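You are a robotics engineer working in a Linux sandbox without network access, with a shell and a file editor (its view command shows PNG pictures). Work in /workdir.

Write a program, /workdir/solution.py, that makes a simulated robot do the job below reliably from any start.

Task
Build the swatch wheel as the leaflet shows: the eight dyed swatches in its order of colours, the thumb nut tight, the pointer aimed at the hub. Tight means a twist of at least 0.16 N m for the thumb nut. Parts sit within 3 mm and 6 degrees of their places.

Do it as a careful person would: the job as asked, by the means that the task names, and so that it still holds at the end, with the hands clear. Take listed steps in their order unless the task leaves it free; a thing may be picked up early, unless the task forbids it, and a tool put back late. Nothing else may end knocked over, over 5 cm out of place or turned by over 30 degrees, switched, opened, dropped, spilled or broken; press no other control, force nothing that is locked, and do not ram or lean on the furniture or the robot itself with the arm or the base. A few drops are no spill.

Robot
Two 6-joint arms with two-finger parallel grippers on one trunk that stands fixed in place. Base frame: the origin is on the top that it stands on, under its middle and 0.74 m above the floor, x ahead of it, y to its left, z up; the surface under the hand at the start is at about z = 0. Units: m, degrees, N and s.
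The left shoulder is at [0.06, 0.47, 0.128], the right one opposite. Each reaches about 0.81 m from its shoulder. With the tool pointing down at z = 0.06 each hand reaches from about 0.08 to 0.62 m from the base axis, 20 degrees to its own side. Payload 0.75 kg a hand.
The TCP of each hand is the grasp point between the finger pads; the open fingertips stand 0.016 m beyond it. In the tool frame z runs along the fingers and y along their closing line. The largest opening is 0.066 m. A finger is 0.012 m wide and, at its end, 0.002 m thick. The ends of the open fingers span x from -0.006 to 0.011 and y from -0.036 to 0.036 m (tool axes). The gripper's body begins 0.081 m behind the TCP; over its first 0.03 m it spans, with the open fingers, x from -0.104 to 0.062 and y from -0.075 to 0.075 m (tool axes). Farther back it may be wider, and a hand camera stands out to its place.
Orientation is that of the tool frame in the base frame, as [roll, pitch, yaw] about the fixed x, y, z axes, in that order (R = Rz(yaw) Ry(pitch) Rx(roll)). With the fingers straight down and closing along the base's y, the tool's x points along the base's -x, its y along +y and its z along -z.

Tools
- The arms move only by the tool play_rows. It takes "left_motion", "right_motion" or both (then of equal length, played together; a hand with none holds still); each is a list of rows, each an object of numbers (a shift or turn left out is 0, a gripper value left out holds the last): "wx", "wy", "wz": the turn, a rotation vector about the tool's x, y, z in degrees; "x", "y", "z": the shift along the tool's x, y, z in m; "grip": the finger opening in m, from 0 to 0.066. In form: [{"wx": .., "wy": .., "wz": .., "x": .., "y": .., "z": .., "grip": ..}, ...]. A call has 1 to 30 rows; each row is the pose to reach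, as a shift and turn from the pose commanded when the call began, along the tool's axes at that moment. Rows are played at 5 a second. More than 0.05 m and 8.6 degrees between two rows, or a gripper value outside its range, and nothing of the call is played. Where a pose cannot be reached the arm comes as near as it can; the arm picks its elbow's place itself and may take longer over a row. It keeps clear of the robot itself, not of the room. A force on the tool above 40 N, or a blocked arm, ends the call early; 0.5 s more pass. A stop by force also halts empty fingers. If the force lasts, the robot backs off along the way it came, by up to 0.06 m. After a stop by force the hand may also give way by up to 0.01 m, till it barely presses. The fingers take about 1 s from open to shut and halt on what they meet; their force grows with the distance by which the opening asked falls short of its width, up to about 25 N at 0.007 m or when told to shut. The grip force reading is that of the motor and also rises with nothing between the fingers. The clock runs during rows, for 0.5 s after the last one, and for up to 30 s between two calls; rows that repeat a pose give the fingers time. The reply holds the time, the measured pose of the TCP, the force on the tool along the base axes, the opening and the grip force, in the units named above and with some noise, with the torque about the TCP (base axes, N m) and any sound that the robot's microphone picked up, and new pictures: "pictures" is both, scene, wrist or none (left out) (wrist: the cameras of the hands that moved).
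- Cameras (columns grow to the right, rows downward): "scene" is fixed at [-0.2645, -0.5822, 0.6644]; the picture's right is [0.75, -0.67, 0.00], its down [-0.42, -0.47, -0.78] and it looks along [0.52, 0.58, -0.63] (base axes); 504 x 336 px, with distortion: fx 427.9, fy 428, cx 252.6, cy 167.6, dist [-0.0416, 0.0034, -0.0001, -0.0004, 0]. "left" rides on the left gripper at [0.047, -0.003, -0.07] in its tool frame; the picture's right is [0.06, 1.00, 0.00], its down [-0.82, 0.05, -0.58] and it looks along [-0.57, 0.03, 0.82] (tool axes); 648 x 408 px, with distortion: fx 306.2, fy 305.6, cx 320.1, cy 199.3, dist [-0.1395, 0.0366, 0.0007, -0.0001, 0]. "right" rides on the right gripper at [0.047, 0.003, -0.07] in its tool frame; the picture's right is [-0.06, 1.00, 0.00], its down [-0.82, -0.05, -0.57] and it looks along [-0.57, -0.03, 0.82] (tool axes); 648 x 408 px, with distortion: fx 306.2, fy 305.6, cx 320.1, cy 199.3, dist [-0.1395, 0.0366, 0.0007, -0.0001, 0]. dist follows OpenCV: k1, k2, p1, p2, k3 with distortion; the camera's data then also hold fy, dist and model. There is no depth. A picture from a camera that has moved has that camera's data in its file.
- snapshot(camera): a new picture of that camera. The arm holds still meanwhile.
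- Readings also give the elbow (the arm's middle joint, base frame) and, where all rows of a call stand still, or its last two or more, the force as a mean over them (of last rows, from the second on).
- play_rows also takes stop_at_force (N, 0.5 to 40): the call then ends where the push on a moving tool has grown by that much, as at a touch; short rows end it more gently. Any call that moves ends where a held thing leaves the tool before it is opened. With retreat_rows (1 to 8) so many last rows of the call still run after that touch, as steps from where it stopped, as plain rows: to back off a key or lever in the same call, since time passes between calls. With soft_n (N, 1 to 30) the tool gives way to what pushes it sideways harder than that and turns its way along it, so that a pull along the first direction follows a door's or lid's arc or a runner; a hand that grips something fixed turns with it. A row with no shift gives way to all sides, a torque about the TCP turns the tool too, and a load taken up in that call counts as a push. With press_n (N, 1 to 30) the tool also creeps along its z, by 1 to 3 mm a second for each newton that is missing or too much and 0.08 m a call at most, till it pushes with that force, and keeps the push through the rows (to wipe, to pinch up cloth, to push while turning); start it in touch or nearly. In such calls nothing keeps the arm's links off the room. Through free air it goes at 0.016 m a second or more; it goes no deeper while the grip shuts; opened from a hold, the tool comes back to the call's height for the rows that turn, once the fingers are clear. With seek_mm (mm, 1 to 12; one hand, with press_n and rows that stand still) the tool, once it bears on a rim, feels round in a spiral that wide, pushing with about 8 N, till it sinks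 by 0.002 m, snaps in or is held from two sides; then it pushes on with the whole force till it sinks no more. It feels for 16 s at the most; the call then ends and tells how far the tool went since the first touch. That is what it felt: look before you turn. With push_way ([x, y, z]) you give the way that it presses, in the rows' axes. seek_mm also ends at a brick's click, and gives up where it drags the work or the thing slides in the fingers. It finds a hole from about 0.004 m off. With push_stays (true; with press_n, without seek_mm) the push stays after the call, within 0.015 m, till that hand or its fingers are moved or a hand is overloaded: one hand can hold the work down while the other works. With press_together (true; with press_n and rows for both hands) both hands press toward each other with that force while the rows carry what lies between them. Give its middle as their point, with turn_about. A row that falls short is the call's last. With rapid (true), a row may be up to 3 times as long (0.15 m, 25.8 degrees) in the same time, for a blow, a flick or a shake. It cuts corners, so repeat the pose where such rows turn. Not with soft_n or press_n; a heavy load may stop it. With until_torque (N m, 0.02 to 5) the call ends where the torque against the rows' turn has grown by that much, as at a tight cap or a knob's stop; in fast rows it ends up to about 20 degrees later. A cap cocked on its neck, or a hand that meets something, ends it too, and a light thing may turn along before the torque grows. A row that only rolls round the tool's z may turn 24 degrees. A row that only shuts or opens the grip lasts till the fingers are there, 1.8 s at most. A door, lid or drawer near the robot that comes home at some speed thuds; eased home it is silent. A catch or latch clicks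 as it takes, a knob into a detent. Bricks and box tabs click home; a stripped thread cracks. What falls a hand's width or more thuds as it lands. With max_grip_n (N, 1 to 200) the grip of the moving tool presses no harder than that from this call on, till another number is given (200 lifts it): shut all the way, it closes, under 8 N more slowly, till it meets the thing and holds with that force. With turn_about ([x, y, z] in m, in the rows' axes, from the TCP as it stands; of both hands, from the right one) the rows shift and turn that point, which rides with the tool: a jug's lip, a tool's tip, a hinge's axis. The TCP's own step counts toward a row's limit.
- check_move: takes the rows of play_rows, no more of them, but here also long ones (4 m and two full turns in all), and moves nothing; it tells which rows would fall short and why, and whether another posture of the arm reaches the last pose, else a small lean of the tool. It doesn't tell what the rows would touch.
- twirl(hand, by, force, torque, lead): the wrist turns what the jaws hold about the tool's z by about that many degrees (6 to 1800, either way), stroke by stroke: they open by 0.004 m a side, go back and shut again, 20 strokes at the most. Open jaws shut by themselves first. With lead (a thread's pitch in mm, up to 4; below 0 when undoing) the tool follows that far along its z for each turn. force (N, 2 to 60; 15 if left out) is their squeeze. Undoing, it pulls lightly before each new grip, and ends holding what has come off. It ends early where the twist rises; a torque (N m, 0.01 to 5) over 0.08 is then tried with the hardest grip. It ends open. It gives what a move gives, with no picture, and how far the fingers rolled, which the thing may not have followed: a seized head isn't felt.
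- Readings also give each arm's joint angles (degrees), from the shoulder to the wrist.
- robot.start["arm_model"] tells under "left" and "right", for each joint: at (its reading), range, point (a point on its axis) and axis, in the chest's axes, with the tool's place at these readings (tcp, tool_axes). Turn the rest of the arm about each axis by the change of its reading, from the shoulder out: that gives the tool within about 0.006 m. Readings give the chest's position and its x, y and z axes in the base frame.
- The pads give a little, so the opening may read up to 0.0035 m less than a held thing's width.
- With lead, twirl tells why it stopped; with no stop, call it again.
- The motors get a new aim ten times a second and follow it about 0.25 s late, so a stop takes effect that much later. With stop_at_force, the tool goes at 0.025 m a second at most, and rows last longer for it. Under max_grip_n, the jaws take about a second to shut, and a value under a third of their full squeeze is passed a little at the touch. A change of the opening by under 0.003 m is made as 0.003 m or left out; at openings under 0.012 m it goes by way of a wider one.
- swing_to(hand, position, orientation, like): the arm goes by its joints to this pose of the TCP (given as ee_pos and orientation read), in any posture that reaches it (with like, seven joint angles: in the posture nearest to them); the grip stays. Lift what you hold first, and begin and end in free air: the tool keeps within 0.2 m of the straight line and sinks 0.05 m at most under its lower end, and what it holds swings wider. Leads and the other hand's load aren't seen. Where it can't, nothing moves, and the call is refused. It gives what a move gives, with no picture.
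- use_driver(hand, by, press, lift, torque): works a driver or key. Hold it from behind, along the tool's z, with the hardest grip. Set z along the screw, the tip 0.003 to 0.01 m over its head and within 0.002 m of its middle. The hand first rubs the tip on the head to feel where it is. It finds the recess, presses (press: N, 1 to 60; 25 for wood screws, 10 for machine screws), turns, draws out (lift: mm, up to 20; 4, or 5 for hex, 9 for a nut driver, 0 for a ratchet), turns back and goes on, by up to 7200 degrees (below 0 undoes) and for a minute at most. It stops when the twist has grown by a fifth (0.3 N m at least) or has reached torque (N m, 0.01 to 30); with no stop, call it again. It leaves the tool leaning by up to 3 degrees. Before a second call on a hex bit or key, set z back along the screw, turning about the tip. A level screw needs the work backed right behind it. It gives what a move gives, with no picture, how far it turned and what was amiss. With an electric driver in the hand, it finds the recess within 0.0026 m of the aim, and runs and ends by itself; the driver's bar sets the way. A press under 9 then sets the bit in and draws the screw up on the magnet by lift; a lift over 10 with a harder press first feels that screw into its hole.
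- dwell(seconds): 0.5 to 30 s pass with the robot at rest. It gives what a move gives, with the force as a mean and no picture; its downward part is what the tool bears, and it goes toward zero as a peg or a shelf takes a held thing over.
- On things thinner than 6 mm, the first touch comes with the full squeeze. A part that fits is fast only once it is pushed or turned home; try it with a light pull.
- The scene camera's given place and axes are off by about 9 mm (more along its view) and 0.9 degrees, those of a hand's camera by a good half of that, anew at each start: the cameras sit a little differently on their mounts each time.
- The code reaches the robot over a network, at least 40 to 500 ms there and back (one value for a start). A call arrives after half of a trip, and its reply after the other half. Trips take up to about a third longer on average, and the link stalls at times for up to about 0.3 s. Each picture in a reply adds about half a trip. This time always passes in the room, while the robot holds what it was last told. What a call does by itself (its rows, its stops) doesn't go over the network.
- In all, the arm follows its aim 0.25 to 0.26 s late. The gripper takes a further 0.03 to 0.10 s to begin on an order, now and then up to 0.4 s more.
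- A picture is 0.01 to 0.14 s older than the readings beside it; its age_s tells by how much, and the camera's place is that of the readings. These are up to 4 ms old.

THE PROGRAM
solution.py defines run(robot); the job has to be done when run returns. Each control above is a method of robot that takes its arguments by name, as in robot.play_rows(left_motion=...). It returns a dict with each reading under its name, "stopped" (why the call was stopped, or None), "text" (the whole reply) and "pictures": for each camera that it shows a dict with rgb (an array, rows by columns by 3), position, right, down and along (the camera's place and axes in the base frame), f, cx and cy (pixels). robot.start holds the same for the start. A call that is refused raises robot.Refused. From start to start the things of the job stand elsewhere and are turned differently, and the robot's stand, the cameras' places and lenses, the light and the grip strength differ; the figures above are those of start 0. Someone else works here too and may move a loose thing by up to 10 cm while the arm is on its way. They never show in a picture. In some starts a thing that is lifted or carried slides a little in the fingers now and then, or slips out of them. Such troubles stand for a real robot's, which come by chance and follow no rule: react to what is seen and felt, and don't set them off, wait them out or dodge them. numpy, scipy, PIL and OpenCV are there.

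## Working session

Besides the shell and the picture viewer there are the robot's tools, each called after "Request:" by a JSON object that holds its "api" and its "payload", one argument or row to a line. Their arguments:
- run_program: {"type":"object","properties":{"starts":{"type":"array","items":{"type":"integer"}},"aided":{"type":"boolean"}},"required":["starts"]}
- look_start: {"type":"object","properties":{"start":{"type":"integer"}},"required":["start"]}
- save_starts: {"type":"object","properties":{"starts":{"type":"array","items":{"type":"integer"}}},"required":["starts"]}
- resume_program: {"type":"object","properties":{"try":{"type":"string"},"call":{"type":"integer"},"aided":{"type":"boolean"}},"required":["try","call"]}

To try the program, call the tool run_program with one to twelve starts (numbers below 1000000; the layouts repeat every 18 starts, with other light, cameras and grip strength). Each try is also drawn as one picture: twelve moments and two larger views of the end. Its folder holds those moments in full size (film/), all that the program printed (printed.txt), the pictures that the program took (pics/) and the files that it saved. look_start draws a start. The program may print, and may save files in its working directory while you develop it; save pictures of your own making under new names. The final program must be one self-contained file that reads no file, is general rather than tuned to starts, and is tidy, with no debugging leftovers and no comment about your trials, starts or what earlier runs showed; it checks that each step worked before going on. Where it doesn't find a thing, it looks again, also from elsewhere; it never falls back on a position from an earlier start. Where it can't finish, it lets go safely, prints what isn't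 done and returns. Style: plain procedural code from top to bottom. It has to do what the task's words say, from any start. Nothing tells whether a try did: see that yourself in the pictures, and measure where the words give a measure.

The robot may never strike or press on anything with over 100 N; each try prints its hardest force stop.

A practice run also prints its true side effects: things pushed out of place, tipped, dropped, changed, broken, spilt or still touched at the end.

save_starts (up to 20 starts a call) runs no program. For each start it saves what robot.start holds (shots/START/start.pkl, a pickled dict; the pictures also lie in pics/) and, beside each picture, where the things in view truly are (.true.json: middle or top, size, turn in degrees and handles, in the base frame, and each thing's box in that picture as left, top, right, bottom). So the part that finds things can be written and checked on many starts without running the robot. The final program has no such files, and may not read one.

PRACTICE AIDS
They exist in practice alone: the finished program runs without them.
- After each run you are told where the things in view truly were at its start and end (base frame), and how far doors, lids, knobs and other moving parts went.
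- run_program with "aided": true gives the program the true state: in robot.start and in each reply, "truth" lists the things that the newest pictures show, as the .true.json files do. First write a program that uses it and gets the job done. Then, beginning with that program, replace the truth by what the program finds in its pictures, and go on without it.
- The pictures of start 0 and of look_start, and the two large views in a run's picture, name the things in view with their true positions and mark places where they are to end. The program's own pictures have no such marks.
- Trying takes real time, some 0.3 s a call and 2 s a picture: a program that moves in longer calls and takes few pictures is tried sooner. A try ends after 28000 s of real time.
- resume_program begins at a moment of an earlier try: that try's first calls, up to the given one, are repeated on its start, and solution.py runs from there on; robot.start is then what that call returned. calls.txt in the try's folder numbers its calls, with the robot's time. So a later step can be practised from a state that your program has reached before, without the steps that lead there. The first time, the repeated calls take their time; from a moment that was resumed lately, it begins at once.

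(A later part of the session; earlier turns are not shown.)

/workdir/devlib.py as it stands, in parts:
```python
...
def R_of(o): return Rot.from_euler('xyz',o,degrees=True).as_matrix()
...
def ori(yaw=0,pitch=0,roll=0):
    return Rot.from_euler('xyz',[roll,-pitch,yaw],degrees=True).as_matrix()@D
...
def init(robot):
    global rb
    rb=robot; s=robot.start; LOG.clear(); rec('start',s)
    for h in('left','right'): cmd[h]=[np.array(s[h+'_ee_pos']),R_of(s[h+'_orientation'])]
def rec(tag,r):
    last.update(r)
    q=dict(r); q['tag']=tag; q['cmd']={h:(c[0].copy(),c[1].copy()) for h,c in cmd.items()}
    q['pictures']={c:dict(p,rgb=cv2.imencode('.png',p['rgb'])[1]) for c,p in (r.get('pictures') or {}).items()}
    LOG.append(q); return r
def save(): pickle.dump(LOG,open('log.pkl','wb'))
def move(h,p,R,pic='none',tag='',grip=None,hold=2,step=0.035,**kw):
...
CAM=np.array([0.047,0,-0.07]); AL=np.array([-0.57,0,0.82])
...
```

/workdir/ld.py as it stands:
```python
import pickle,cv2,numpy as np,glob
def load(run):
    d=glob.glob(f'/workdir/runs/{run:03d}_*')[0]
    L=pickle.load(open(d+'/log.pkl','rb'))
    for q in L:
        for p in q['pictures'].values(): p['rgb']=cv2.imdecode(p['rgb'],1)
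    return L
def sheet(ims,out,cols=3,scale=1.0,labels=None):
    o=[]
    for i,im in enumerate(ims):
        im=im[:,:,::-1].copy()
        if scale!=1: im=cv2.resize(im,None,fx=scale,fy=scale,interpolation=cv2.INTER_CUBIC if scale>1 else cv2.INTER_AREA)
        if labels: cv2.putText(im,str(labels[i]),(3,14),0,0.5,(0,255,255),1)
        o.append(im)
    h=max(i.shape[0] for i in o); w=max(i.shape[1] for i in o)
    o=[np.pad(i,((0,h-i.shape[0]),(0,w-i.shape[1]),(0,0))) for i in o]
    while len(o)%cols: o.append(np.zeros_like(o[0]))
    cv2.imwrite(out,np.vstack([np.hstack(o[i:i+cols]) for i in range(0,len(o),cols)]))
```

View /workdir/tmp/a0.png

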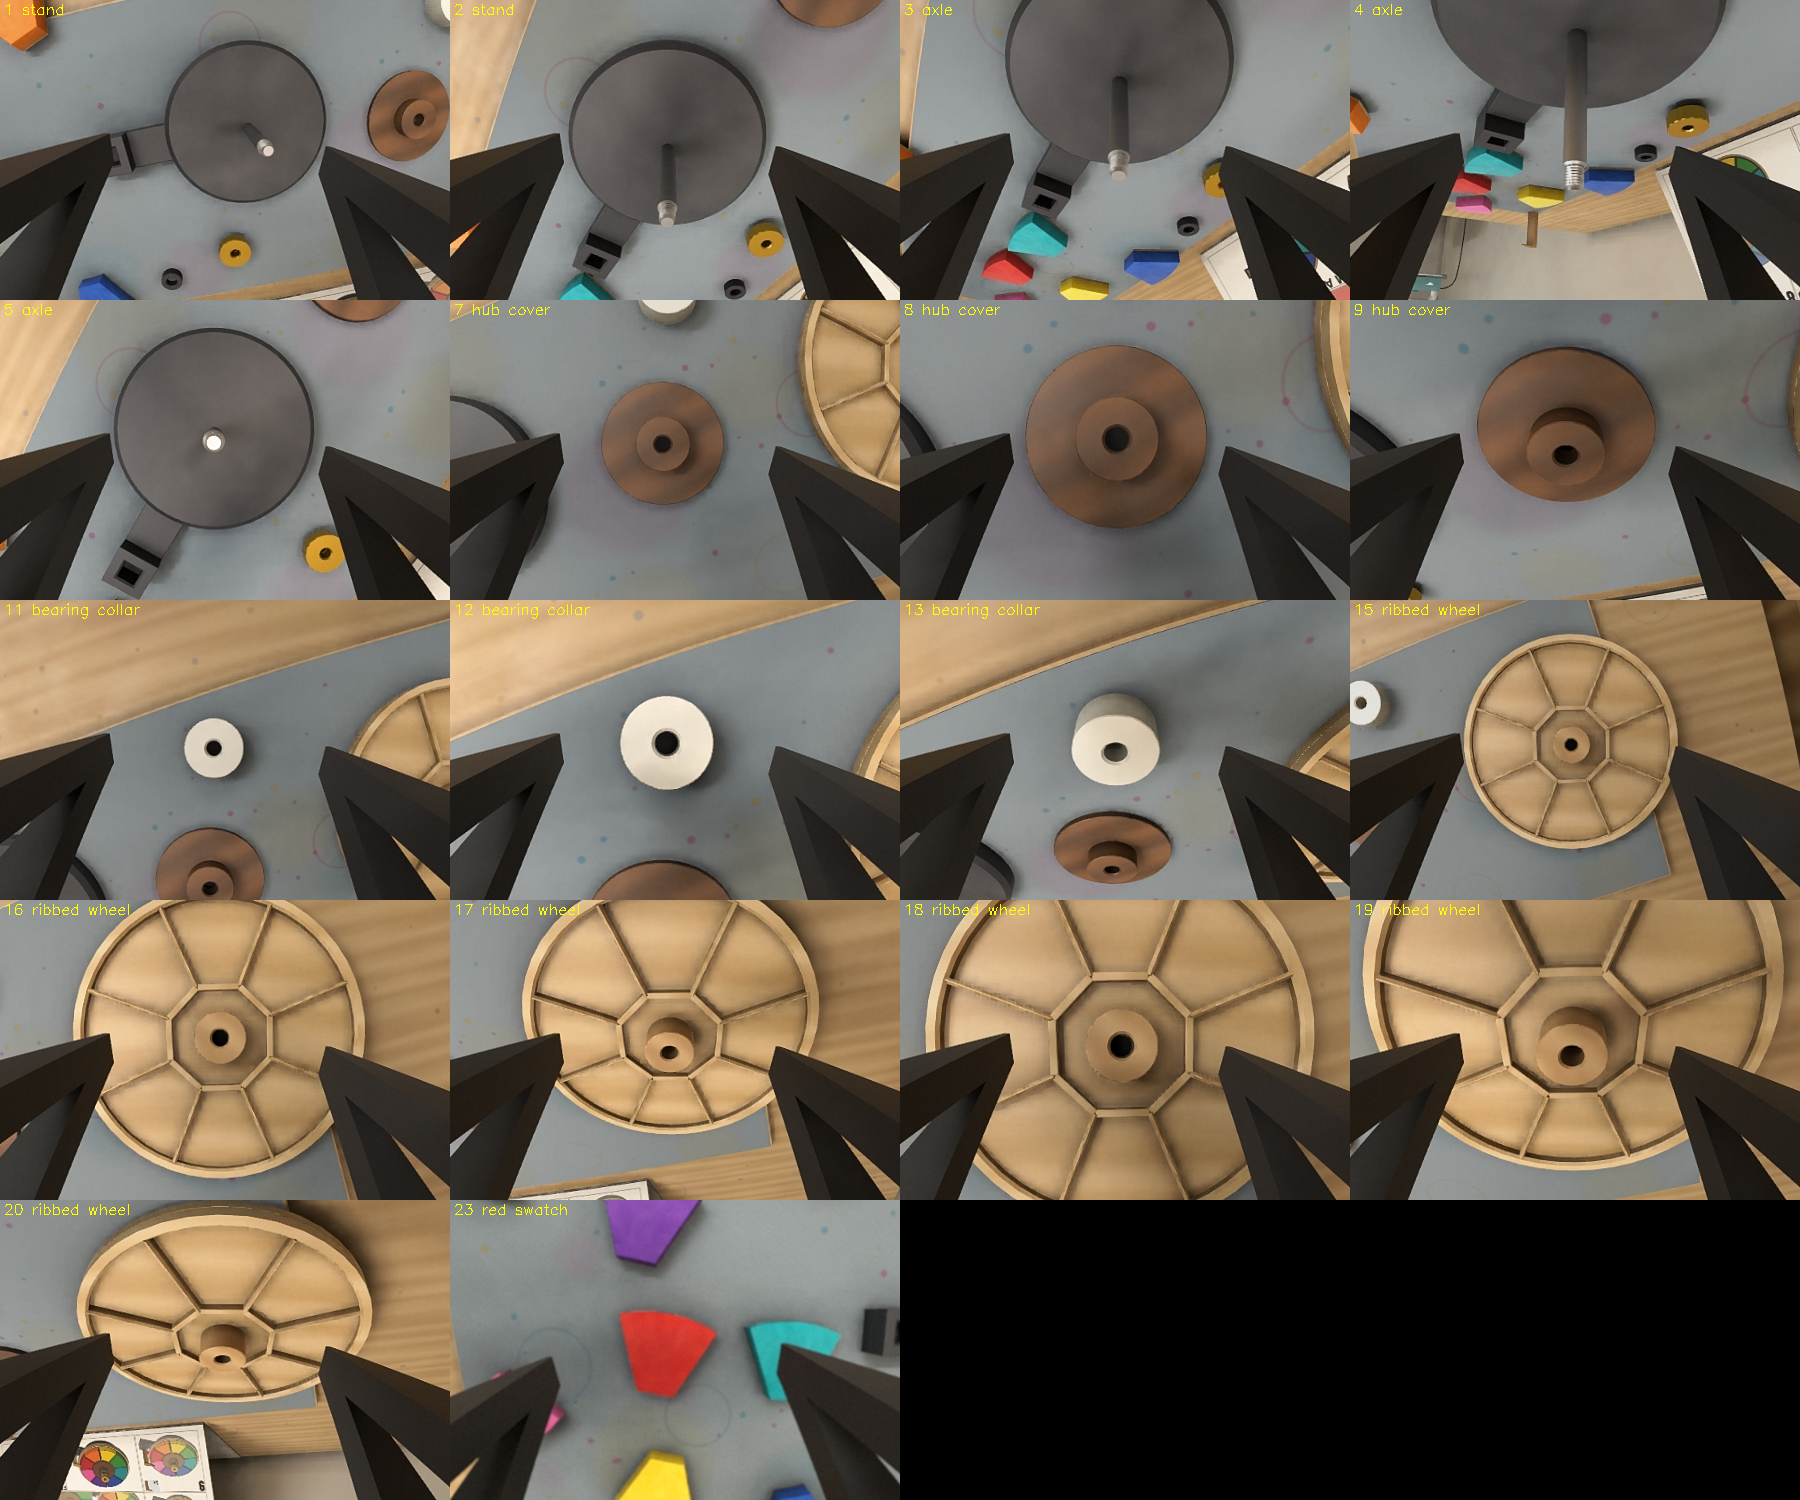

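View /workdir/tmp/a1.png

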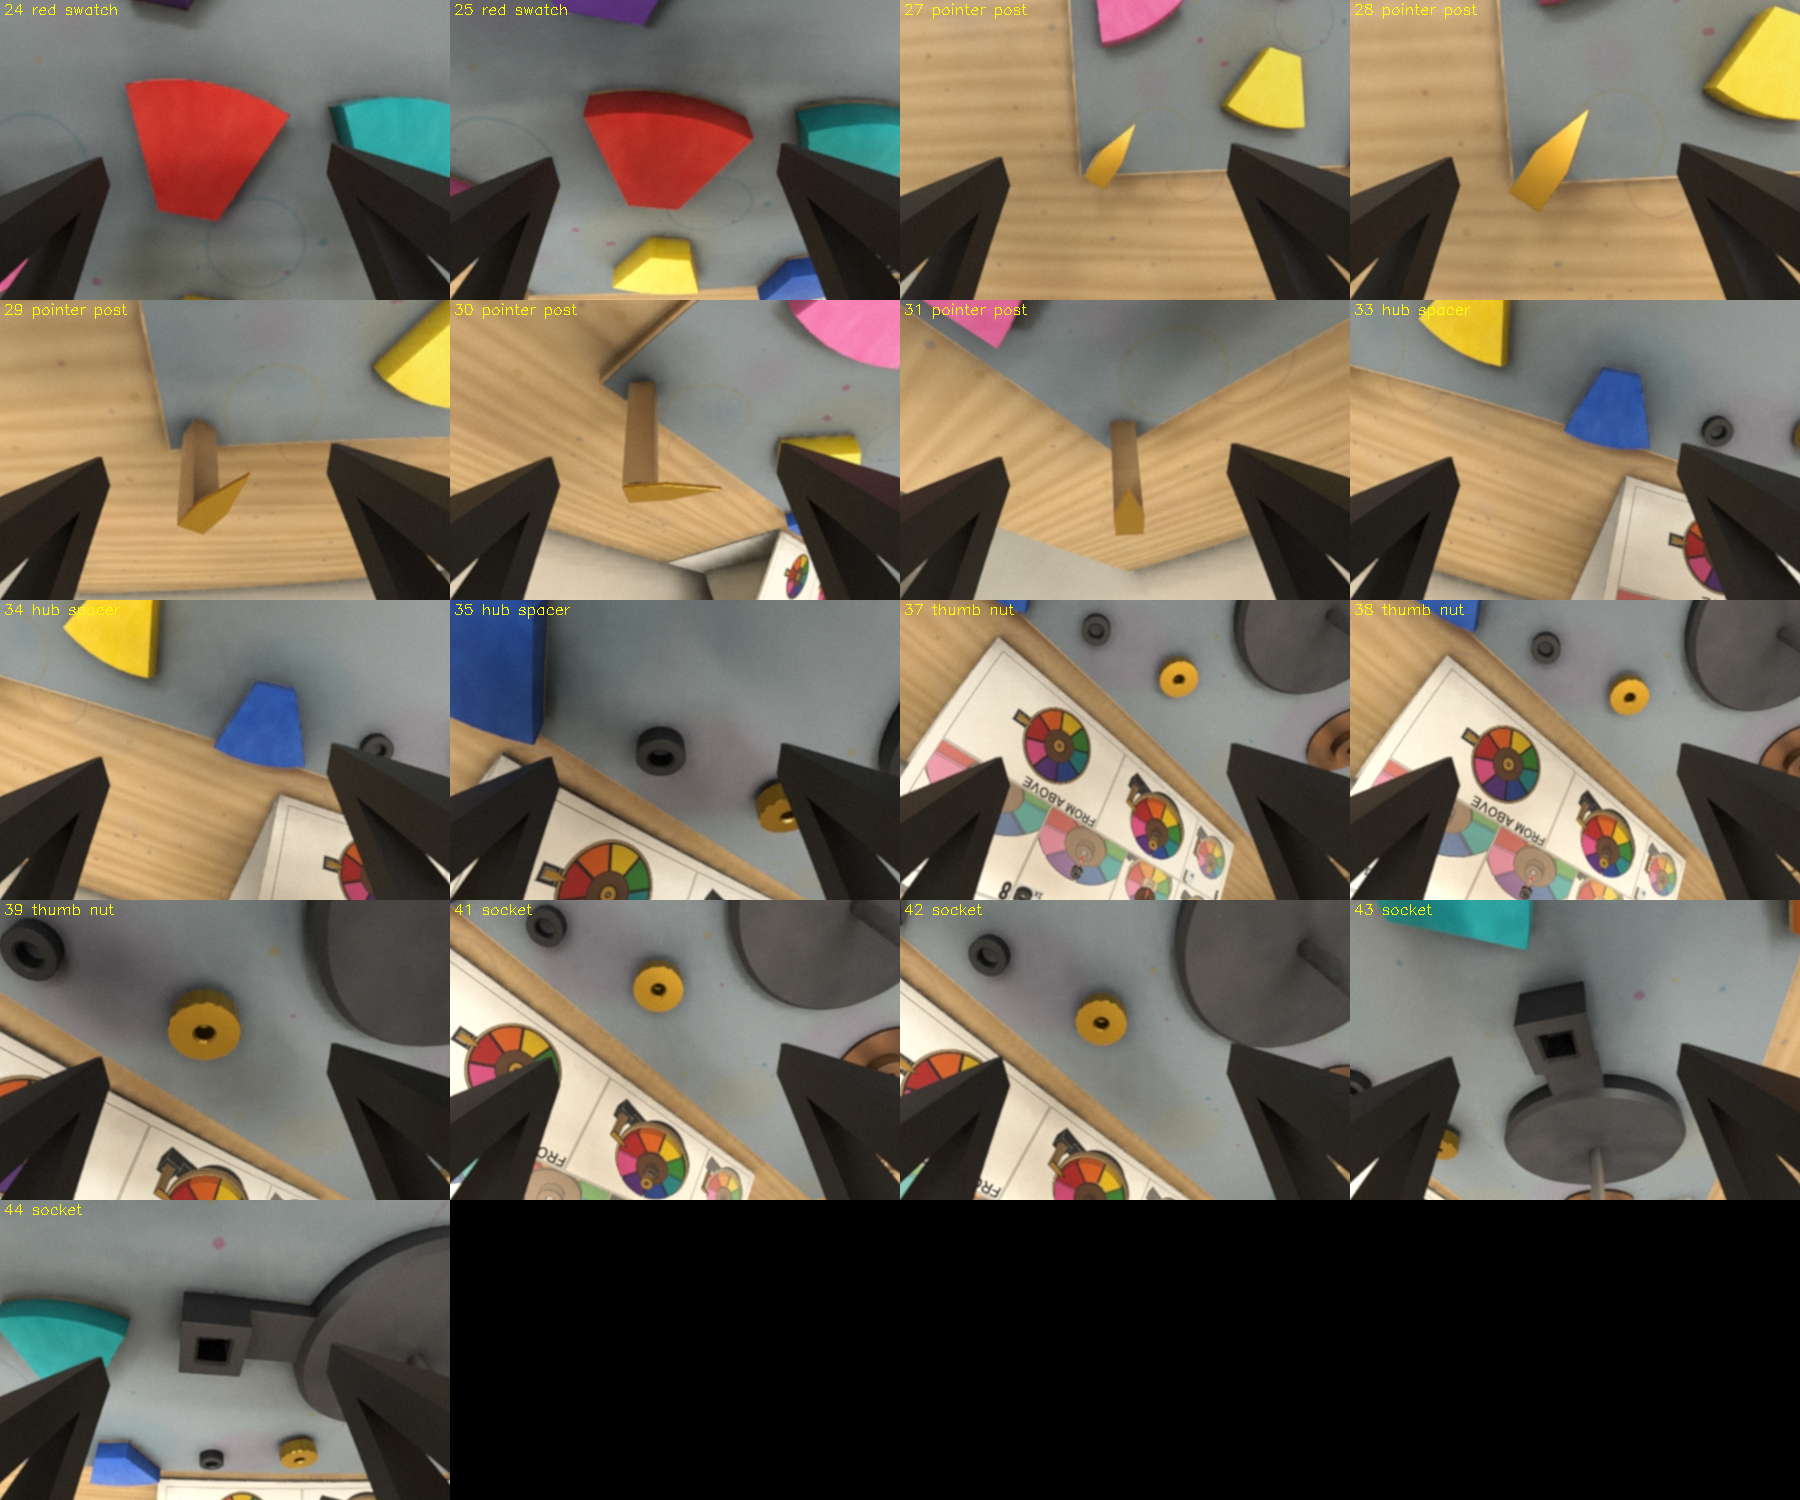

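```bash
cd /workdir
cat >> devlib.py <<'E'
def ik(h,p,R):
    sg=1 if h=='right' else -1
    w=p-0.2*R[:,2]-np.array([0.06,-0.47*sg,0.128]); az=np.arctan2(w[1],w[0]); d=np.linalg.norm(w)
    a,b=0.3059,0.3
    if d>a+b-0.004 or d<0.1: return None
    up=np.arctan2(np.hypot(w[0],w[1]),w[2])-np.arccos((a*a+d*d-b*b)/(2*a*d))
    fo=up+np.pi-np.arccos((a*a+b*b-d*d)/(2*a*b))
    F=Rot.from_euler('ZY',[az,fo]).as_matrix()
    e=Rot.from_matrix(F.T@R).as_euler('ZYZ',degrees=True)
    q2=np.degrees(up)-11.31
    return np.array([sg*np.degrees(az),q2,np.degrees(fo)-q2,e[0]*sg,e[1],e[2]*sg])
def ok(h,p,R):
    q=ik(h,p,R)
    return q is not None and -100<q[1]<67 and 8<q[2]<170 and abs(q[3])<80 and 20<q[4]<122 and abs(q[5])<170
def swing(h,p,R,tag=''):
    q=ik(h,p,R)
    r=rb.swing_to(hand=h,position=[float(v) for v in p],orientation=[float(v) for v in Rot.from_matrix(R).as_euler('xyz',degrees=True)],like=[float(v) for v in np.insert(q,2,0)])
    cmd[h]=[np.array(p),R]; rec(tag,r); return r
E
cat > exp.py <<'E'
def run(robot):
    init(robot); t0=time.time()
    T={t['name']:t for t in robot.start['truth']}
    st=T['wheel stand']; a=np.radians(st['yaw']); ax=np.array(st['centre'])-0.032*np.array([np.cos(a),np.sin(a),0]); ax[2]=0.02
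    rng=np.random.default_rng(1)
    for h,o in(('left','right'),('right','left')):
        sg=1 if h=='left' else -1
        print(h,ik(h,*cmd[h]),last[h+'_joint angles'])
        swing(o,np.array([0.28,-0.45*sg,0.25]),ori())
        swing(h,np.array([0.28,0.25*sg,0.2]),ori(0,15))
        print(ik(h,*cmd[h]),last[h+'_joint angles'],last[h+'_ee_pos'])
        for g in (0.066,0.05,0.034,0.018,0.0,0.066):
            move(h,*cmd[h],'wrist','finger',grip=g,hold=7)
        n=0
        while n<22:
            t=ax if n%2==0 else (np.array(T['ribbed wheel']['centre']) if h=='left' else np.array([0.33,-0.23,0.02]))
            R=ori(rng.uniform(-180,180),rng.uniform(-25,25),rng.uniform(-20,20))
            p=t-R@(CAM+(AL+[0.15,0,0.1])*rng.uniform(0.16,0.3))
            if not ok(h,p,R) or p[2]<(0.14 if n%2==0 else 0.09) or p[0]>0.44 or p[0]<0.17 or (p-0.15*R[:,2])[0]>0.44 or (p-0.15*R[:,2])[0]<0.17: continue
            move(h,cmd[h][0]+[0,0,max(0,0.15-cmd[h][0][2])],cmd[h][1],hold=0) if cmd[h][0][2]<0.13 and ok(h,cmd[h][0]*[1,1,0]+[0,0,0.15],cmd[h][1]) else None
            try: r=swing(h,p,R)
            except robot.Refused as e: print('refused',e); n+=1; continue
            if n<2: print(ik(h,p,R),r[h+'_joint angles'],r['text'][:200])
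            move(h,p,R,'wrist','cal',hold=1); n+=1
        swing(h,np.array([0.3,0.12*sg,0.15]),ori(-40*sg))
        for axn in range(3):
            for s in [1]*6+[-1]*10+[1]*4:
                move(h,cmd[h][0]+np.eye(3)[axn]*0.001*s,cmd[h][1],tag=f'step {h} {axn}',hold=1)
    save(); print(time.time()-t0)
E
cat devlib.py exp.py > solution.py
```

```text
(no output)
```

Request:
{"api": "run_program", "payload": {
  "starts": [0,1,2],
  "aided": true
}}

```text
start 0: the program ran to its end; ended at 371 s after 231 calls; force stops 0; side effects: none; picture: runs/005_start0/film.png
truly, at the start (base frame, m): wheel stand middle [0.335, 0.038, 0.057], turned -90.0 degrees; bearing collar middle [0.256, 0.263, 0.019], turned 47.0 degrees; ribbed wheel middle [0.356, 0.432, 0.021], turned -107.0 degrees; red swatch middle [0.347, -0.213, 0.018], turned 167.0 degrees; orange swatch middle [0.206, -0.095, 0.016], turned -160.0 degrees; yellow swatch middle [0.45, -0.22, 0.018], turned -15.0 degrees; green swatch middle [0.205, -0.322, 0.016], turned -25.0 degrees; teal swatch middle [0.355, -0.125, 0.018], turned 175.0 degrees; blue swatch middle [0.487, -0.111, 0.018], turned 7.0 degrees; purple swatch middle [0.26, -0.22, 0.018], turned 165.0 degrees; pink swatch middle [0.383, -0.326, 0.018], turned 26.0 degrees; hub cover middle [0.353, 0.227, 0.018], turned -76.0 degrees; hub spacer middle [0.479, -0.031, 0.014], turned -114.0 degrees; pointer post middle [0.489, -0.34, 0.043], turned -38.0 degrees; thumb nut middle [0.454, 0.04, 0.018], turned 5.0 degrees; swatch board middle [0.365, 0.06, 0.005], turned -90.0 degrees
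truly, at the end (base frame, m): wheel stand middle [0.335, 0.038, 0.057], turned -90.0 degrees; bearing collar middle [0.256, 0.263, 0.019], turned 47.0 degrees; ribbed wheel middle [0.356, 0.432, 0.021], turned -107.0 degrees; red swatch middle [0.347, -0.213, 0.018], turned 167.0 degrees; orange swatch middle [0.206, -0.095, 0.016], turned -160.0 degrees; yellow swatch middle [0.45, -0.22, 0.018], turned -15.0 degrees; green swatch middle [0.205, -0.322, 0.016], turned -25.0 degrees; teal swatch middle [0.355, -0.125, 0.018], turned 175.0 degrees; blue swatch middle [0.487, -0.111, 0.018], turned 7.0 degrees; purple swatch middle [0.26, -0.22, 0.018], turned 165.0 degrees; pink swatch middle [0.383, -0.326, 0.018], turned 26.0 degrees; hub cover middle [0.353, 0.227, 0.018], turned -76.0 degrees; hub spacer middle [0.479, -0.031, 0.014], turned -114.0 degrees; pointer post middle [0.489, -0.34, 0.043], turned -38.0 degrees; thumb nut middle [0.454, 0.04, 0.018], turned 5.0 degrees; swatch board middle [0.365, 0.06, 0.005], turned -90.0 degrees
left [6.32146259e+01 3.41186548e+01 4.10773527e+01 2.98115619e-02
 1.06280167e+02 6.28146727e+01] [63.2, 34.2, 0.0, 41.1, 0.1, 106.2, 62.7]
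[ 52.59449598 -15.12679709 112.79605719 -12.38451796  73.45782894
  55.20927041] [52.6, -13.9, 0.0, 112.5, -12.0, 73.8, 55.0] [0.2798, 0.2488, 0.1949]
[ 64.17217022  19.42296761  79.66588131 -13.39369662  84.07259987
  -2.25046979] [64.0, 19.9, 0.0, 80.8, -13.3, 84.1, -2.0] time: 23.0
left_ee_pos: [0.2925, 0.0964, 0.1408]
left_orientation: [167.1, -5.2, 112.7]
left_force: [-2.2, 6.6, -2.6]
left_ft_torque: [-0.04, -0.04, 0.08]
left_finger_gap: 0.0659
left_grip_force: 0.0

[  9.759234    10.01616574  91.25997922   1.58538556 104.26707635
  25.52957845] [10.0, 11.4, 0.0, 91.4, 1.4, 103.8, 25.4] time: 26.4
left_ee_pos: [0.3749, 0.4098, 0.1651]
left_orientation: [169.2, -24.5, -162.2]
left_force: [7.0, -2.0, -0.6]
left_ft_torque: [-0.01, -0.07, -0.06]
left_finger_gap: 0.0659
left_grip_force: 0
right [ 5.19442891e+00 -2.60723973e+01  1.11062661e+02  7.15624803e-15
  9.50097360e+01  5.19442891e+00] [5.1, -25.6, 0.0, 111.4, 0.1, 95.1, 5.1]
[ 52.59449598 -15.12679709 112.79605719 -12.38451796  73.45782894
  55.20927041] [52.2, -14.8, 0.0, 112.8, -12.0, 73.7, 55.0] [0.2798, -0.2516, 0.1978]
[ 58.75086267  44.52117002  31.63374808  12.92748311 101.04127317
  39.78368212] [58.4, 44.5, 0.0, 34.0, 12.8, 100.1, 39.9] time: 206.3
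left_ee_pos: [0.2799, 0.4495, 0.2458]
left_orientation: [179.9, -1.0, 179.9]
left_force: [2.0, 0.1, 1.4]
left_ft_torque: [-0.02, -0.02, -0.07]
left_finger_gap: 0.0659
left_grip_force: 0.1

[  26.91290229    9.55394972   98.76387536   10.54992342   78.57714871
 -106.27717896] [27.3, 11.2, 0.0, 98.7, 10.4, 78.6, -106.0] time: 210.6
left_ee_pos: [0.2798, 0.4495, 0.2457]
left_orientation: [179.9, -1.0, 179.9]
left_force: [1.4, -0.1, 0.7]
left_ft_torque: [0.01, -0.02, -0.05]
left_finger_gap: 0.0659
left_grip_force: 0.0

344.92892694473267

start 1: the program ran to its end; ended at 344 s after 235 calls; force stops 0; side effects: none; picture: runs/005_start1/film.png
truly, at the start (base frame, m): wheel stand middle [0.285, -0.012, 0.057], turned -90.0 degrees; bearing collar middle [0.116, -0.139, 0.01], turned -57.0 degrees; ribbed wheel middle [0.268, 0.397, 0.021], turned 28.0 degrees; red swatch middle [0.305, -0.27, 0.018], turned 0.0 degrees; orange swatch middle [0.21, -0.175, 0.018], turned -170.0 degrees; yellow swatch middle [0.4, -0.27, 0.018], turned -15.0 degrees; green swatch middle [0.191, -0.373, 0.018], turned -73.0 degrees; teal swatch middle [0.305, -0.175, 0.018], turned 175.0 degrees; blue swatch middle [0.423, -0.15, 0.018], turned 12.0 degrees; purple swatch middle [0.21, -0.27, 0.018], turned 165.0 degrees; pink swatch middle [0.319, -0.373, 0.018], turned -117.0 degrees; hub cover middle [0.421, 0.2, 0.018], turned 11.0 degrees; pointer post middle [0.445, -0.391, 0.043], turned 178.0 degrees; thumb nut middle [0.444, -0.055, 0.018], turned 77.0 degrees
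truly, at the end (base frame, m): wheel stand middle [0.285, -0.012, 0.057], turned -90.0 degrees; bearing collar middle [0.116, -0.139, 0.01], turned -57.0 degrees; ribbed wheel middle [0.268, 0.397, 0.021], turned 28.0 degrees; red swatch middle [0.305, -0.27, 0.018], turned 0.0 degrees; orange swatch middle [0.21, -0.175, 0.018], turned -170.0 degrees; yellow swatch middle [0.4, -0.27, 0.018], turned -15.0 degrees; green swatch middle [0.191, -0.373, 0.018], turned -73.0 degrees; teal swatch middle [0.305, -0.175, 0.018], turned 175.0 degrees; blue swatch middle [0.423, -0.15, 0.018], turned 12.0 degrees; purple swatch middle [0.21, -0.27, 0.018], turned 165.0 degrees; pink swatch middle [0.319, -0.373, 0.018], turned -117.0 degrees; hub cover middle [0.421, 0.2, 0.018], turned 11.0 degrees; hub spacer middle [0.418, 0.041, 0.014], turned -123.0 degrees; pointer post middle [0.445, -0.391, 0.043], turned 178.0 degrees; thumb nut middle [0.444, -0.055, 0.018], turned 77.0 degrees; swatch board middle [0.315, 0.01, 0.005], turned -90.0 degrees
left [ 7.82796776e-02 -3.81369562e+00  9.04369674e+01 -1.02876895e-01
  9.45765058e+01 -1.29902397e-01] [0.1, -3.7, 0.0, 90.4, -0.1, 94.6, -0.1]
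[ 52.59449598 -15.12679709 112.79605719 -12.38451796  73.45782894
  55.20927041] [52.2, -14.0, 0.0, 112.7, -12.2, 73.8, 55.0] [0.2809, 0.2507, 0.1948]
[ 72.16296138  25.19640987  70.60616826 -12.77494411  89.0684832
   4.73576086] [72.1, 25.5, 0.0, 72.1, -12.7, 88.7, 5.1] time: 20.7
left_ee_pos: [0.243, 0.0466, 0.1404]
left_orientation: [166.8, -5.0, 112.7]
left_force: [-0.9, 7.2, -2.8]
left_ft_torque: [-0.1, 0.06, 0.04]
left_finger_gap: 0.066
left_grip_force: 0.0
left
[ 18.41261728  -4.07991376 108.98696112   5.32591839 100.13420861
  33.91320332] [18.8, -2.9, 0.0, 108.9, 5.1, 99.8, 33.5] time: 23.8
left_ee_pos: [0.2871, 0.3743, 0.1685]
left_orientation: [169.3, -24.2, -162.7]
left_force: [4.1, -2.5, -0.1]
left_ft_torque: [-0.01, -0.1, -0.08]
left_finger_gap: 0.066
left_grip_force: 0.0
right [ 5.19442891e+00 -2.60723973e+01  1.11062661e+02  7.15624803e-15
  9.50097360e+01  5.19442891e+00] [5.2, -25.7, 0.0, 111.5, 0.0, 94.9, 5.0]
[ 52.59449598 -15.12679709 112.79605719 -12.38451796  73.45782894
  55.20927041] [52.3, -14.7, 0.0, 112.6, -11.9, 74.0, 54.8] [0.2793, -0.2511, 0.1983]
[  63.46129015   19.31578362   76.78673497   -3.43941344   63.86202979
 -133.89169234] [63.2, 19.8, 0.0, 77.9, -3.6, 63.9, -133.6] time: 198.7
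left_ee_pos: [0.28, 0.449, 0.2465]
left_orientation: [179.8, -0.8, 179.7]
left_force: [1.2, -1.0, 0.3]
left_ft_torque: [0.04, -0.04, 0.03]
left_finger_gap: 0.066
left_grip_force: 0.0
left_
[ 26.89959538   6.63149776  93.84653767  17.93224878  77.89107198
 159.84267809] [27.2, 8.4, 0.0, 93.7, 17.6, 77.8, 159.4] time: 204.4
left_ee_pos: [0.2796, 0.4493, 0.2465]
left_orientation: [179.8, -0.8, 179.8]
left_force: [1.7, -0.2, -0.3]
left_ft_torque: [-0.02, -0.07, -0.01]
left_finger_gap: 0.066
left_grip_force: 0.2
333.8992507457733

start 2: the program ran to its end; ended at 316 s after 232 calls; force stops 0; side effects: none; picture: runs/005_start2/film.png
truly, at the start (base frame, m): wheel stand middle [0.311, 0.042, 0.057], turned -98.0 degrees; bearing collar middle [0.175, 0.272, 0.01], turned 123.0 degrees; ribbed wheel middle [0.34, 0.412, 0.021], turned 95.0 degrees; red swatch middle [0.355, -0.22, 0.018], turned 0.0 degrees; orange swatch middle [0.26, -0.125, 0.018], turned -170.0 degrees; yellow swatch middle [0.517, -0.247, 0.018], turned 73.0 degrees; green swatch middle [0.21, -0.359, 0.017], turned 129.0 degrees; teal swatch middle [0.355, -0.125, 0.018], turned 175.0 degrees; blue swatch middle [0.45, -0.125, 0.018], turned -5.0 degrees; purple swatch middle [0.238, -0.258, 0.018], turned -26.0 degrees; pink swatch middle [0.326, -0.308, 0.018], turned 84.0 degrees; hub cover middle [0.46, 0.21, 0.018], turned -90.0 degrees; hub spacer middle [0.43, -0.031, 0.014], turned 69.0 degrees; pointer post middle [0.402, -0.357, 0.043], turned 94.0 degrees; thumb nut middle [0.452, 0.037, 0.018], turned 87.0 degrees; swatch board middle [0.365, 0.06, 0.005], turned -90.0 degrees
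truly, at the end (base frame, m): wheel stand middle [0.311, 0.042, 0.057], turned -98.0 degrees; bearing collar middle [0.175, 0.272, 0.01], turned 123.0 degrees; ribbed wheel middle [0.34, 0.412, 0.021], turned 95.0 degrees; red swatch middle [0.355, -0.22, 0.018], turned 0.0 degrees; orange swatch middle [0.26, -0.125, 0.018], turned -170.0 degrees; yellow swatch middle [0.517, -0.247, 0.018], turned 73.0 degrees; green swatch middle [0.21, -0.359, 0.017], turned 129.0 degrees; teal swatch middle [0.355, -0.125, 0.018], turned 175.0 degrees; blue swatch middle [0.45, -0.125, 0.018], turned -5.0 degrees; purple swatch middle [0.238, -0.258, 0.018], turned -26.0 degrees; hub cover middle [0.46, 0.21, 0.018], turned -90.0 degrees; hub spacer middle [0.43, -0.031, 0.014], turned 69.0 degrees; pointer post middle [0.402, -0.357, 0.043], turned 94.0 degrees; thumb nut middle [0.452, 0.037, 0.018], turned 87.0 degrees; swatch board middle [0.365, 0.06, 0.005], turned -90.0 degrees; swatch leaflet middle [0.642, 0.069, 0.133], turned -90.0 degrees
left [ 6.32229722e+01  3.45468264e+01  3.99871678e+01 -1.75055571e-02
  1.06807522e+02  6.27118231e+01] [63.2, 34.5, 0.0, 40.1, 0.0, 106.6, 62.6]
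[ 52.59449598 -15.12679709 112.79605719 -12.38451796  73.45782894
  55.20927041] [52.8, -13.9, 0.0, 112.7, -12.0, 73.8, 55.3] [0.2784, 0.2487, 0.1936]
[ 6.62496190e+01  1.71551112e+01  8.30923239e+01 -1.32924904e+01
  8.34179628e+01  2.30946853e-02] [66.2, 17.4, 0.0, 84.4, -13.3, 83.0, 0.6] time: 20.4
left_ee_pos: [0.2732, 0.0998, 0.1416]
left_orientation: [166.9, -4.7, 112.8]
left_force: [-3.4, 5.2, -1.5]
left_ft_torque: [-0.08, -0.01, 0.11]
left_finger_gap: 0.066
left_grip_force: 0.0
l
[ 13.02406109   7.83837072  94.22207489   3.02369827 103.35480439
  28.78699696] [13.3, 9.4, 0.0, 94.2, 2.8, 103.2, 28.5] time: 23.2
left_ee_pos: [0.359, 0.3898, 0.1658]
left_orientation: [169.0, -24.6, -162.3]
left_force: [5.4, -1.4, -0.4]
left_ft_torque: [-0.03, -0.08, -0.09]
left_finger_gap: 0.066
left_grip_force: 0.1
right [ 5.19442891e+00 -2.60723973e+01  1.11062661e+02  7.15624803e-15
  9.50097360e+01  5.19442891e+00] [5.1, -25.6, 0.0, 111.5, 0.2, 95.1, 4.8]
[ 52.59449598 -15.12679709 112.79605719 -12.38451796  73.45782894
  55.20927041] [52.2, -14.9, 0.0, 112.9, -12.0, 73.8, 54.7] [0.2797, -0.2521, 0.1979]
[60.73573068 41.42587773 37.35404033 12.71647988 98.05182831 41.10881919] [60.7, 41.8, 0.0, 38.7, 12.4, 97.8, 41.4] time: 178.5
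left_ee_pos: [0.2801, 0.4497, 0.2457]
left_orientation: [179.9, -0.8, -179.8]
left_force: [1.8, 0.4, 0.1]
left_ft_torque: [0.01, -0.03, 0.04]
left_finger_gap: 0.066
left_grip_force: 0.0
le
[  26.91290229    9.55394972   98.76387536   10.54992342   78.57714871
 -106.27717896] [27.1, 11.2, 0.0, 98.6, 10.5, 78.7, -106.1] time: 182.2
left_ee_pos: [0.28, 0.4497, 0.2457]
left_orientation: [179.9, -0.8, -179.8]
left_force: [1.8, -1.5, 0.0]
left_ft_torque: [0.03, -0.02, 0.03]
left_finger_gap: 0.066
left_grip_force: 0.2
lef
303.2623953819275
```

```bash
cd /workdir; cat > ld.py <<'E'
import pickle,cv2,numpy as np,glob
def load(run,start='*'):
    d=glob.glob(f'/workdir/runs/{run:03d}_start{start}')[0]
    L=pickle.load(open(d+'/log.pkl','rb'))
    for q in L:
        for p in q['pictures'].values(): p['rgb']=cv2.imdecode(p['rgb'],1)
    return L
def sheet(ims,out,cols=3,scale=1.0,labels=None):
    o=[]
    for i,im in enumerate(ims):
        im=im[:,:,::-1].copy()
        if scale!=1: im=cv2.resize(im,None,fx=scale,fy=scale,interpolation=cv2.INTER_CUBIC if scale>1 else cv2.INTER_AREA)
        if labels: cv2.putText(im,str(labels[i]),(3,14),0,0.5,(0,255,255),1)
        o.append(im)
    h=max(i.shape[0] for i in o); w=max(i.shape[1] for i in o)
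    o=[np.pad(i,((0,h-i.shape[0]),(0,w-i.shape[1]),(0,0))) for i in o]
    while len(o)%cols: o.append(np.zeros_like(o[0]))
    cv2.imwrite(out,np.vstack([np.hstack(o[i:i+cols]) for i in range(0,len(o),cols)]))
E
python3 - <<'E'
from ld import *
np.set_printoptions(precision=1,suppress=True,linewidth=220)
L=load(5,0)
for ax in range(3):
    Q=[q for q in L if q['tag']==f'step left {ax}']
    c=np.array([q['cmd']['left'][0] for q in Q]); p=np.array([q['left_ee_pos'] for q in Q])
    print('cmd',(c-[.3,.12,.15])[:,ax]*1e3); print((p-[.3,.12,.15]).T*1e3)
F=[q for q in L if q['tag']=='finger']
print([(q['left_finger_gap'],q['right_finger_gap'],q['left_grip_force']) for q in F])
g=lambda im:(255*(im/255.)**0.55).astype('u1')
sheet([g(list(F[i]['pictures'].values())[0]['rgb']) for i in (0,2,4,6,8,10)],'tmp/a.png',3,1)
E
```

```text
cmd [ 1.  2.  3.  4.  5.  6.  5.  4.  3.  2.  1.  0. -1. -2. -3. -4. -3. -2. -1.  0.]
[[ -1.4  -0.9  -0.5   0.2   0.6   1.4   1.7   1.7   1.7   1.8   1.7   1.6   1.5  -0.2  -1.1  -2.3  -2.5  -2.6  -3.2  -3.1]
 [  4.2   3.2   2.7   1.8   1.1   1.7   1.3   1.4   1.4   1.3   1.4   1.4   1.4   1.    1.4   0.9   1.    1.1   1.8   1.6]
 [ -8.3  -8.6  -8.5  -7.7  -7.9  -7.8  -7.7  -7.7  -7.7  -7.8  -7.8  -7.9  -8.3  -9.5 -11.1 -11.2 -11.2 -11.3 -11.1 -10.9]]
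cmd [ 1.  2.  3.  4.  5.  6.  5.  4.  3.  2.  1.  0. -1. -2. -3. -4. -3. -2. -1.  0.]
[[ -2.9  -2.8  -2.7  -2.2  -1.3  -1.7  -1.7  -1.7  -1.7  -1.8  -1.7  -1.2  -2.1  -1.9  -1.8  -1.6  -1.5  -1.5  -1.5  -1.4]
 [  1.7   1.8   1.8   2.5   3.4   4.6   4.7   4.8   4.9   5.1   4.7   4.    3.2   2.8   1.4   0.7   0.5   0.3   0.2   0.2]
 [-10.9 -10.8 -10.8 -11.2 -12.1 -12.4 -12.4 -12.3 -12.2 -12.  -10.7  -9.9  -9.6  -9.1  -8.   -8.5  -8.4  -8.3  -8.2  -8.2]]
cmd [ 1.  2.  3.  4.  5.  6.  5.  4.  3.  2.  1.  0. -1. -2. -3. -4. -3. -2. -1.  0.]
[[-1.8 -1.8 -2.  -2.5 -2.8 -2.9 -2.8 -2.4 -2.1 -1.7 -1.3 -1.1 -1.1 -1.1 -0.8 -0.7 -0.8 -1.3 -1.5 -1.8]
 [ 0.7  0.7  1.2  1.7  2.5  2.8  2.7  1.8  1.4  0.9  0.4 -0.1  0.1  0.  -0.2 -0.3 -0.1  0.7  1.2  1.7]
 [-8.2 -8.2 -8.1 -7.9 -7.7 -7.4 -7.2 -7.  -6.9 -6.7 -6.8 -7.5 -7.7 -7.8 -8.8 -9.3 -9.6 -9.5 -9.8 -9.7]]
[(0.066, 0.066, 0.1), (0.0501, 0.066, 0.0), (0.0341, 0.066, 0.0), (0.0179, 0.066, 0.1), (0.0, 0.066, 19.6), (0.0659, 0.066, 0.1), (0.0659, 0.066, 0.0), (0.0659, 0.0501, 0.0), (0.0659, 0.0341, 0.0), (0.0659, 0.0179, 0.0), (0.0659, 0.0, 0.1), (0.0659, 0.066, 0.0)]
```

View /workdir/tmp/a.png

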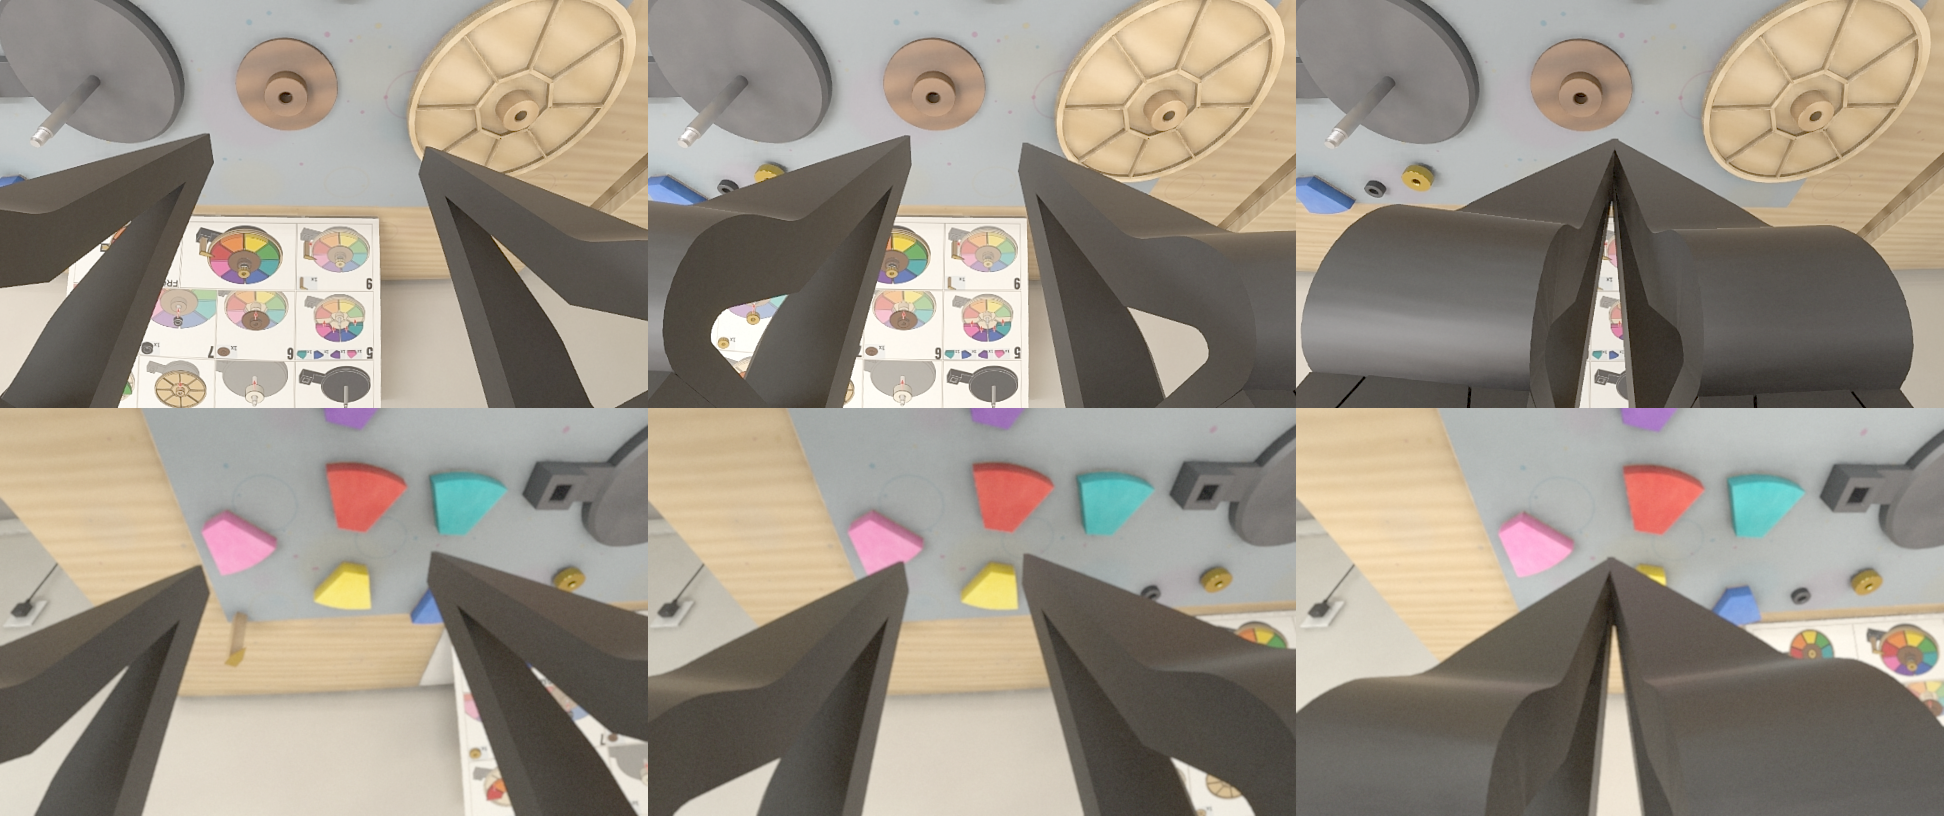

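```bash
cd /workdir; python3 - <<'E'
from ld import *
from devlib import *
import matplotlib; matplotlib.use('Agg'); import matplotlib.pyplot as plt
np.set_printoptions(precision=2,suppress=True,linewidth=220)
fig,A=plt.subplots(4,6,figsize=(18,10))
for k,h in enumerate(('left','right')):
  for s in range(3):
    L=load(5,s)
    if s==0:
        Q=[q for q in L if q['tag'].startswith(f'step {h}')]
        c=np.array([ik(h,*q['cmd'][h]) for q in Q]); p=np.array([ik(h,np.array(q[h+'_ee_pos']),R_of(q[h+'_orientation'])) for q in Q])
        for j in range(6): A[k,j].plot(c[:,j],'.-'); A[k,j].plot(p[:,j],'.-')
    Q=[q for q in L if q['tag']=='cal' and h in q['pictures']]
    c=np.array([ik(h,*q['cmd'][h]) for q in Q]); p=np.array([np.delete(q[h+'_joint angles'],2) for q in Q])
    for j in range(6): A[2+k,j].plot(np.clip(np.diff(c[:,j]),-30,30),(p-c)[1:,j],'.')
plt.tight_layout(); plt.savefig('tmp/a.png',dpi=80)
print([round(b['time']-a['time'],1) for a,b in zip(L[:40],L[1:])])
E
```

```text
Traceback (most recent call last):
  File "<stdin>", line 3, in <module>
ModuleNotFoundError: No module named 'matplotlib'
```

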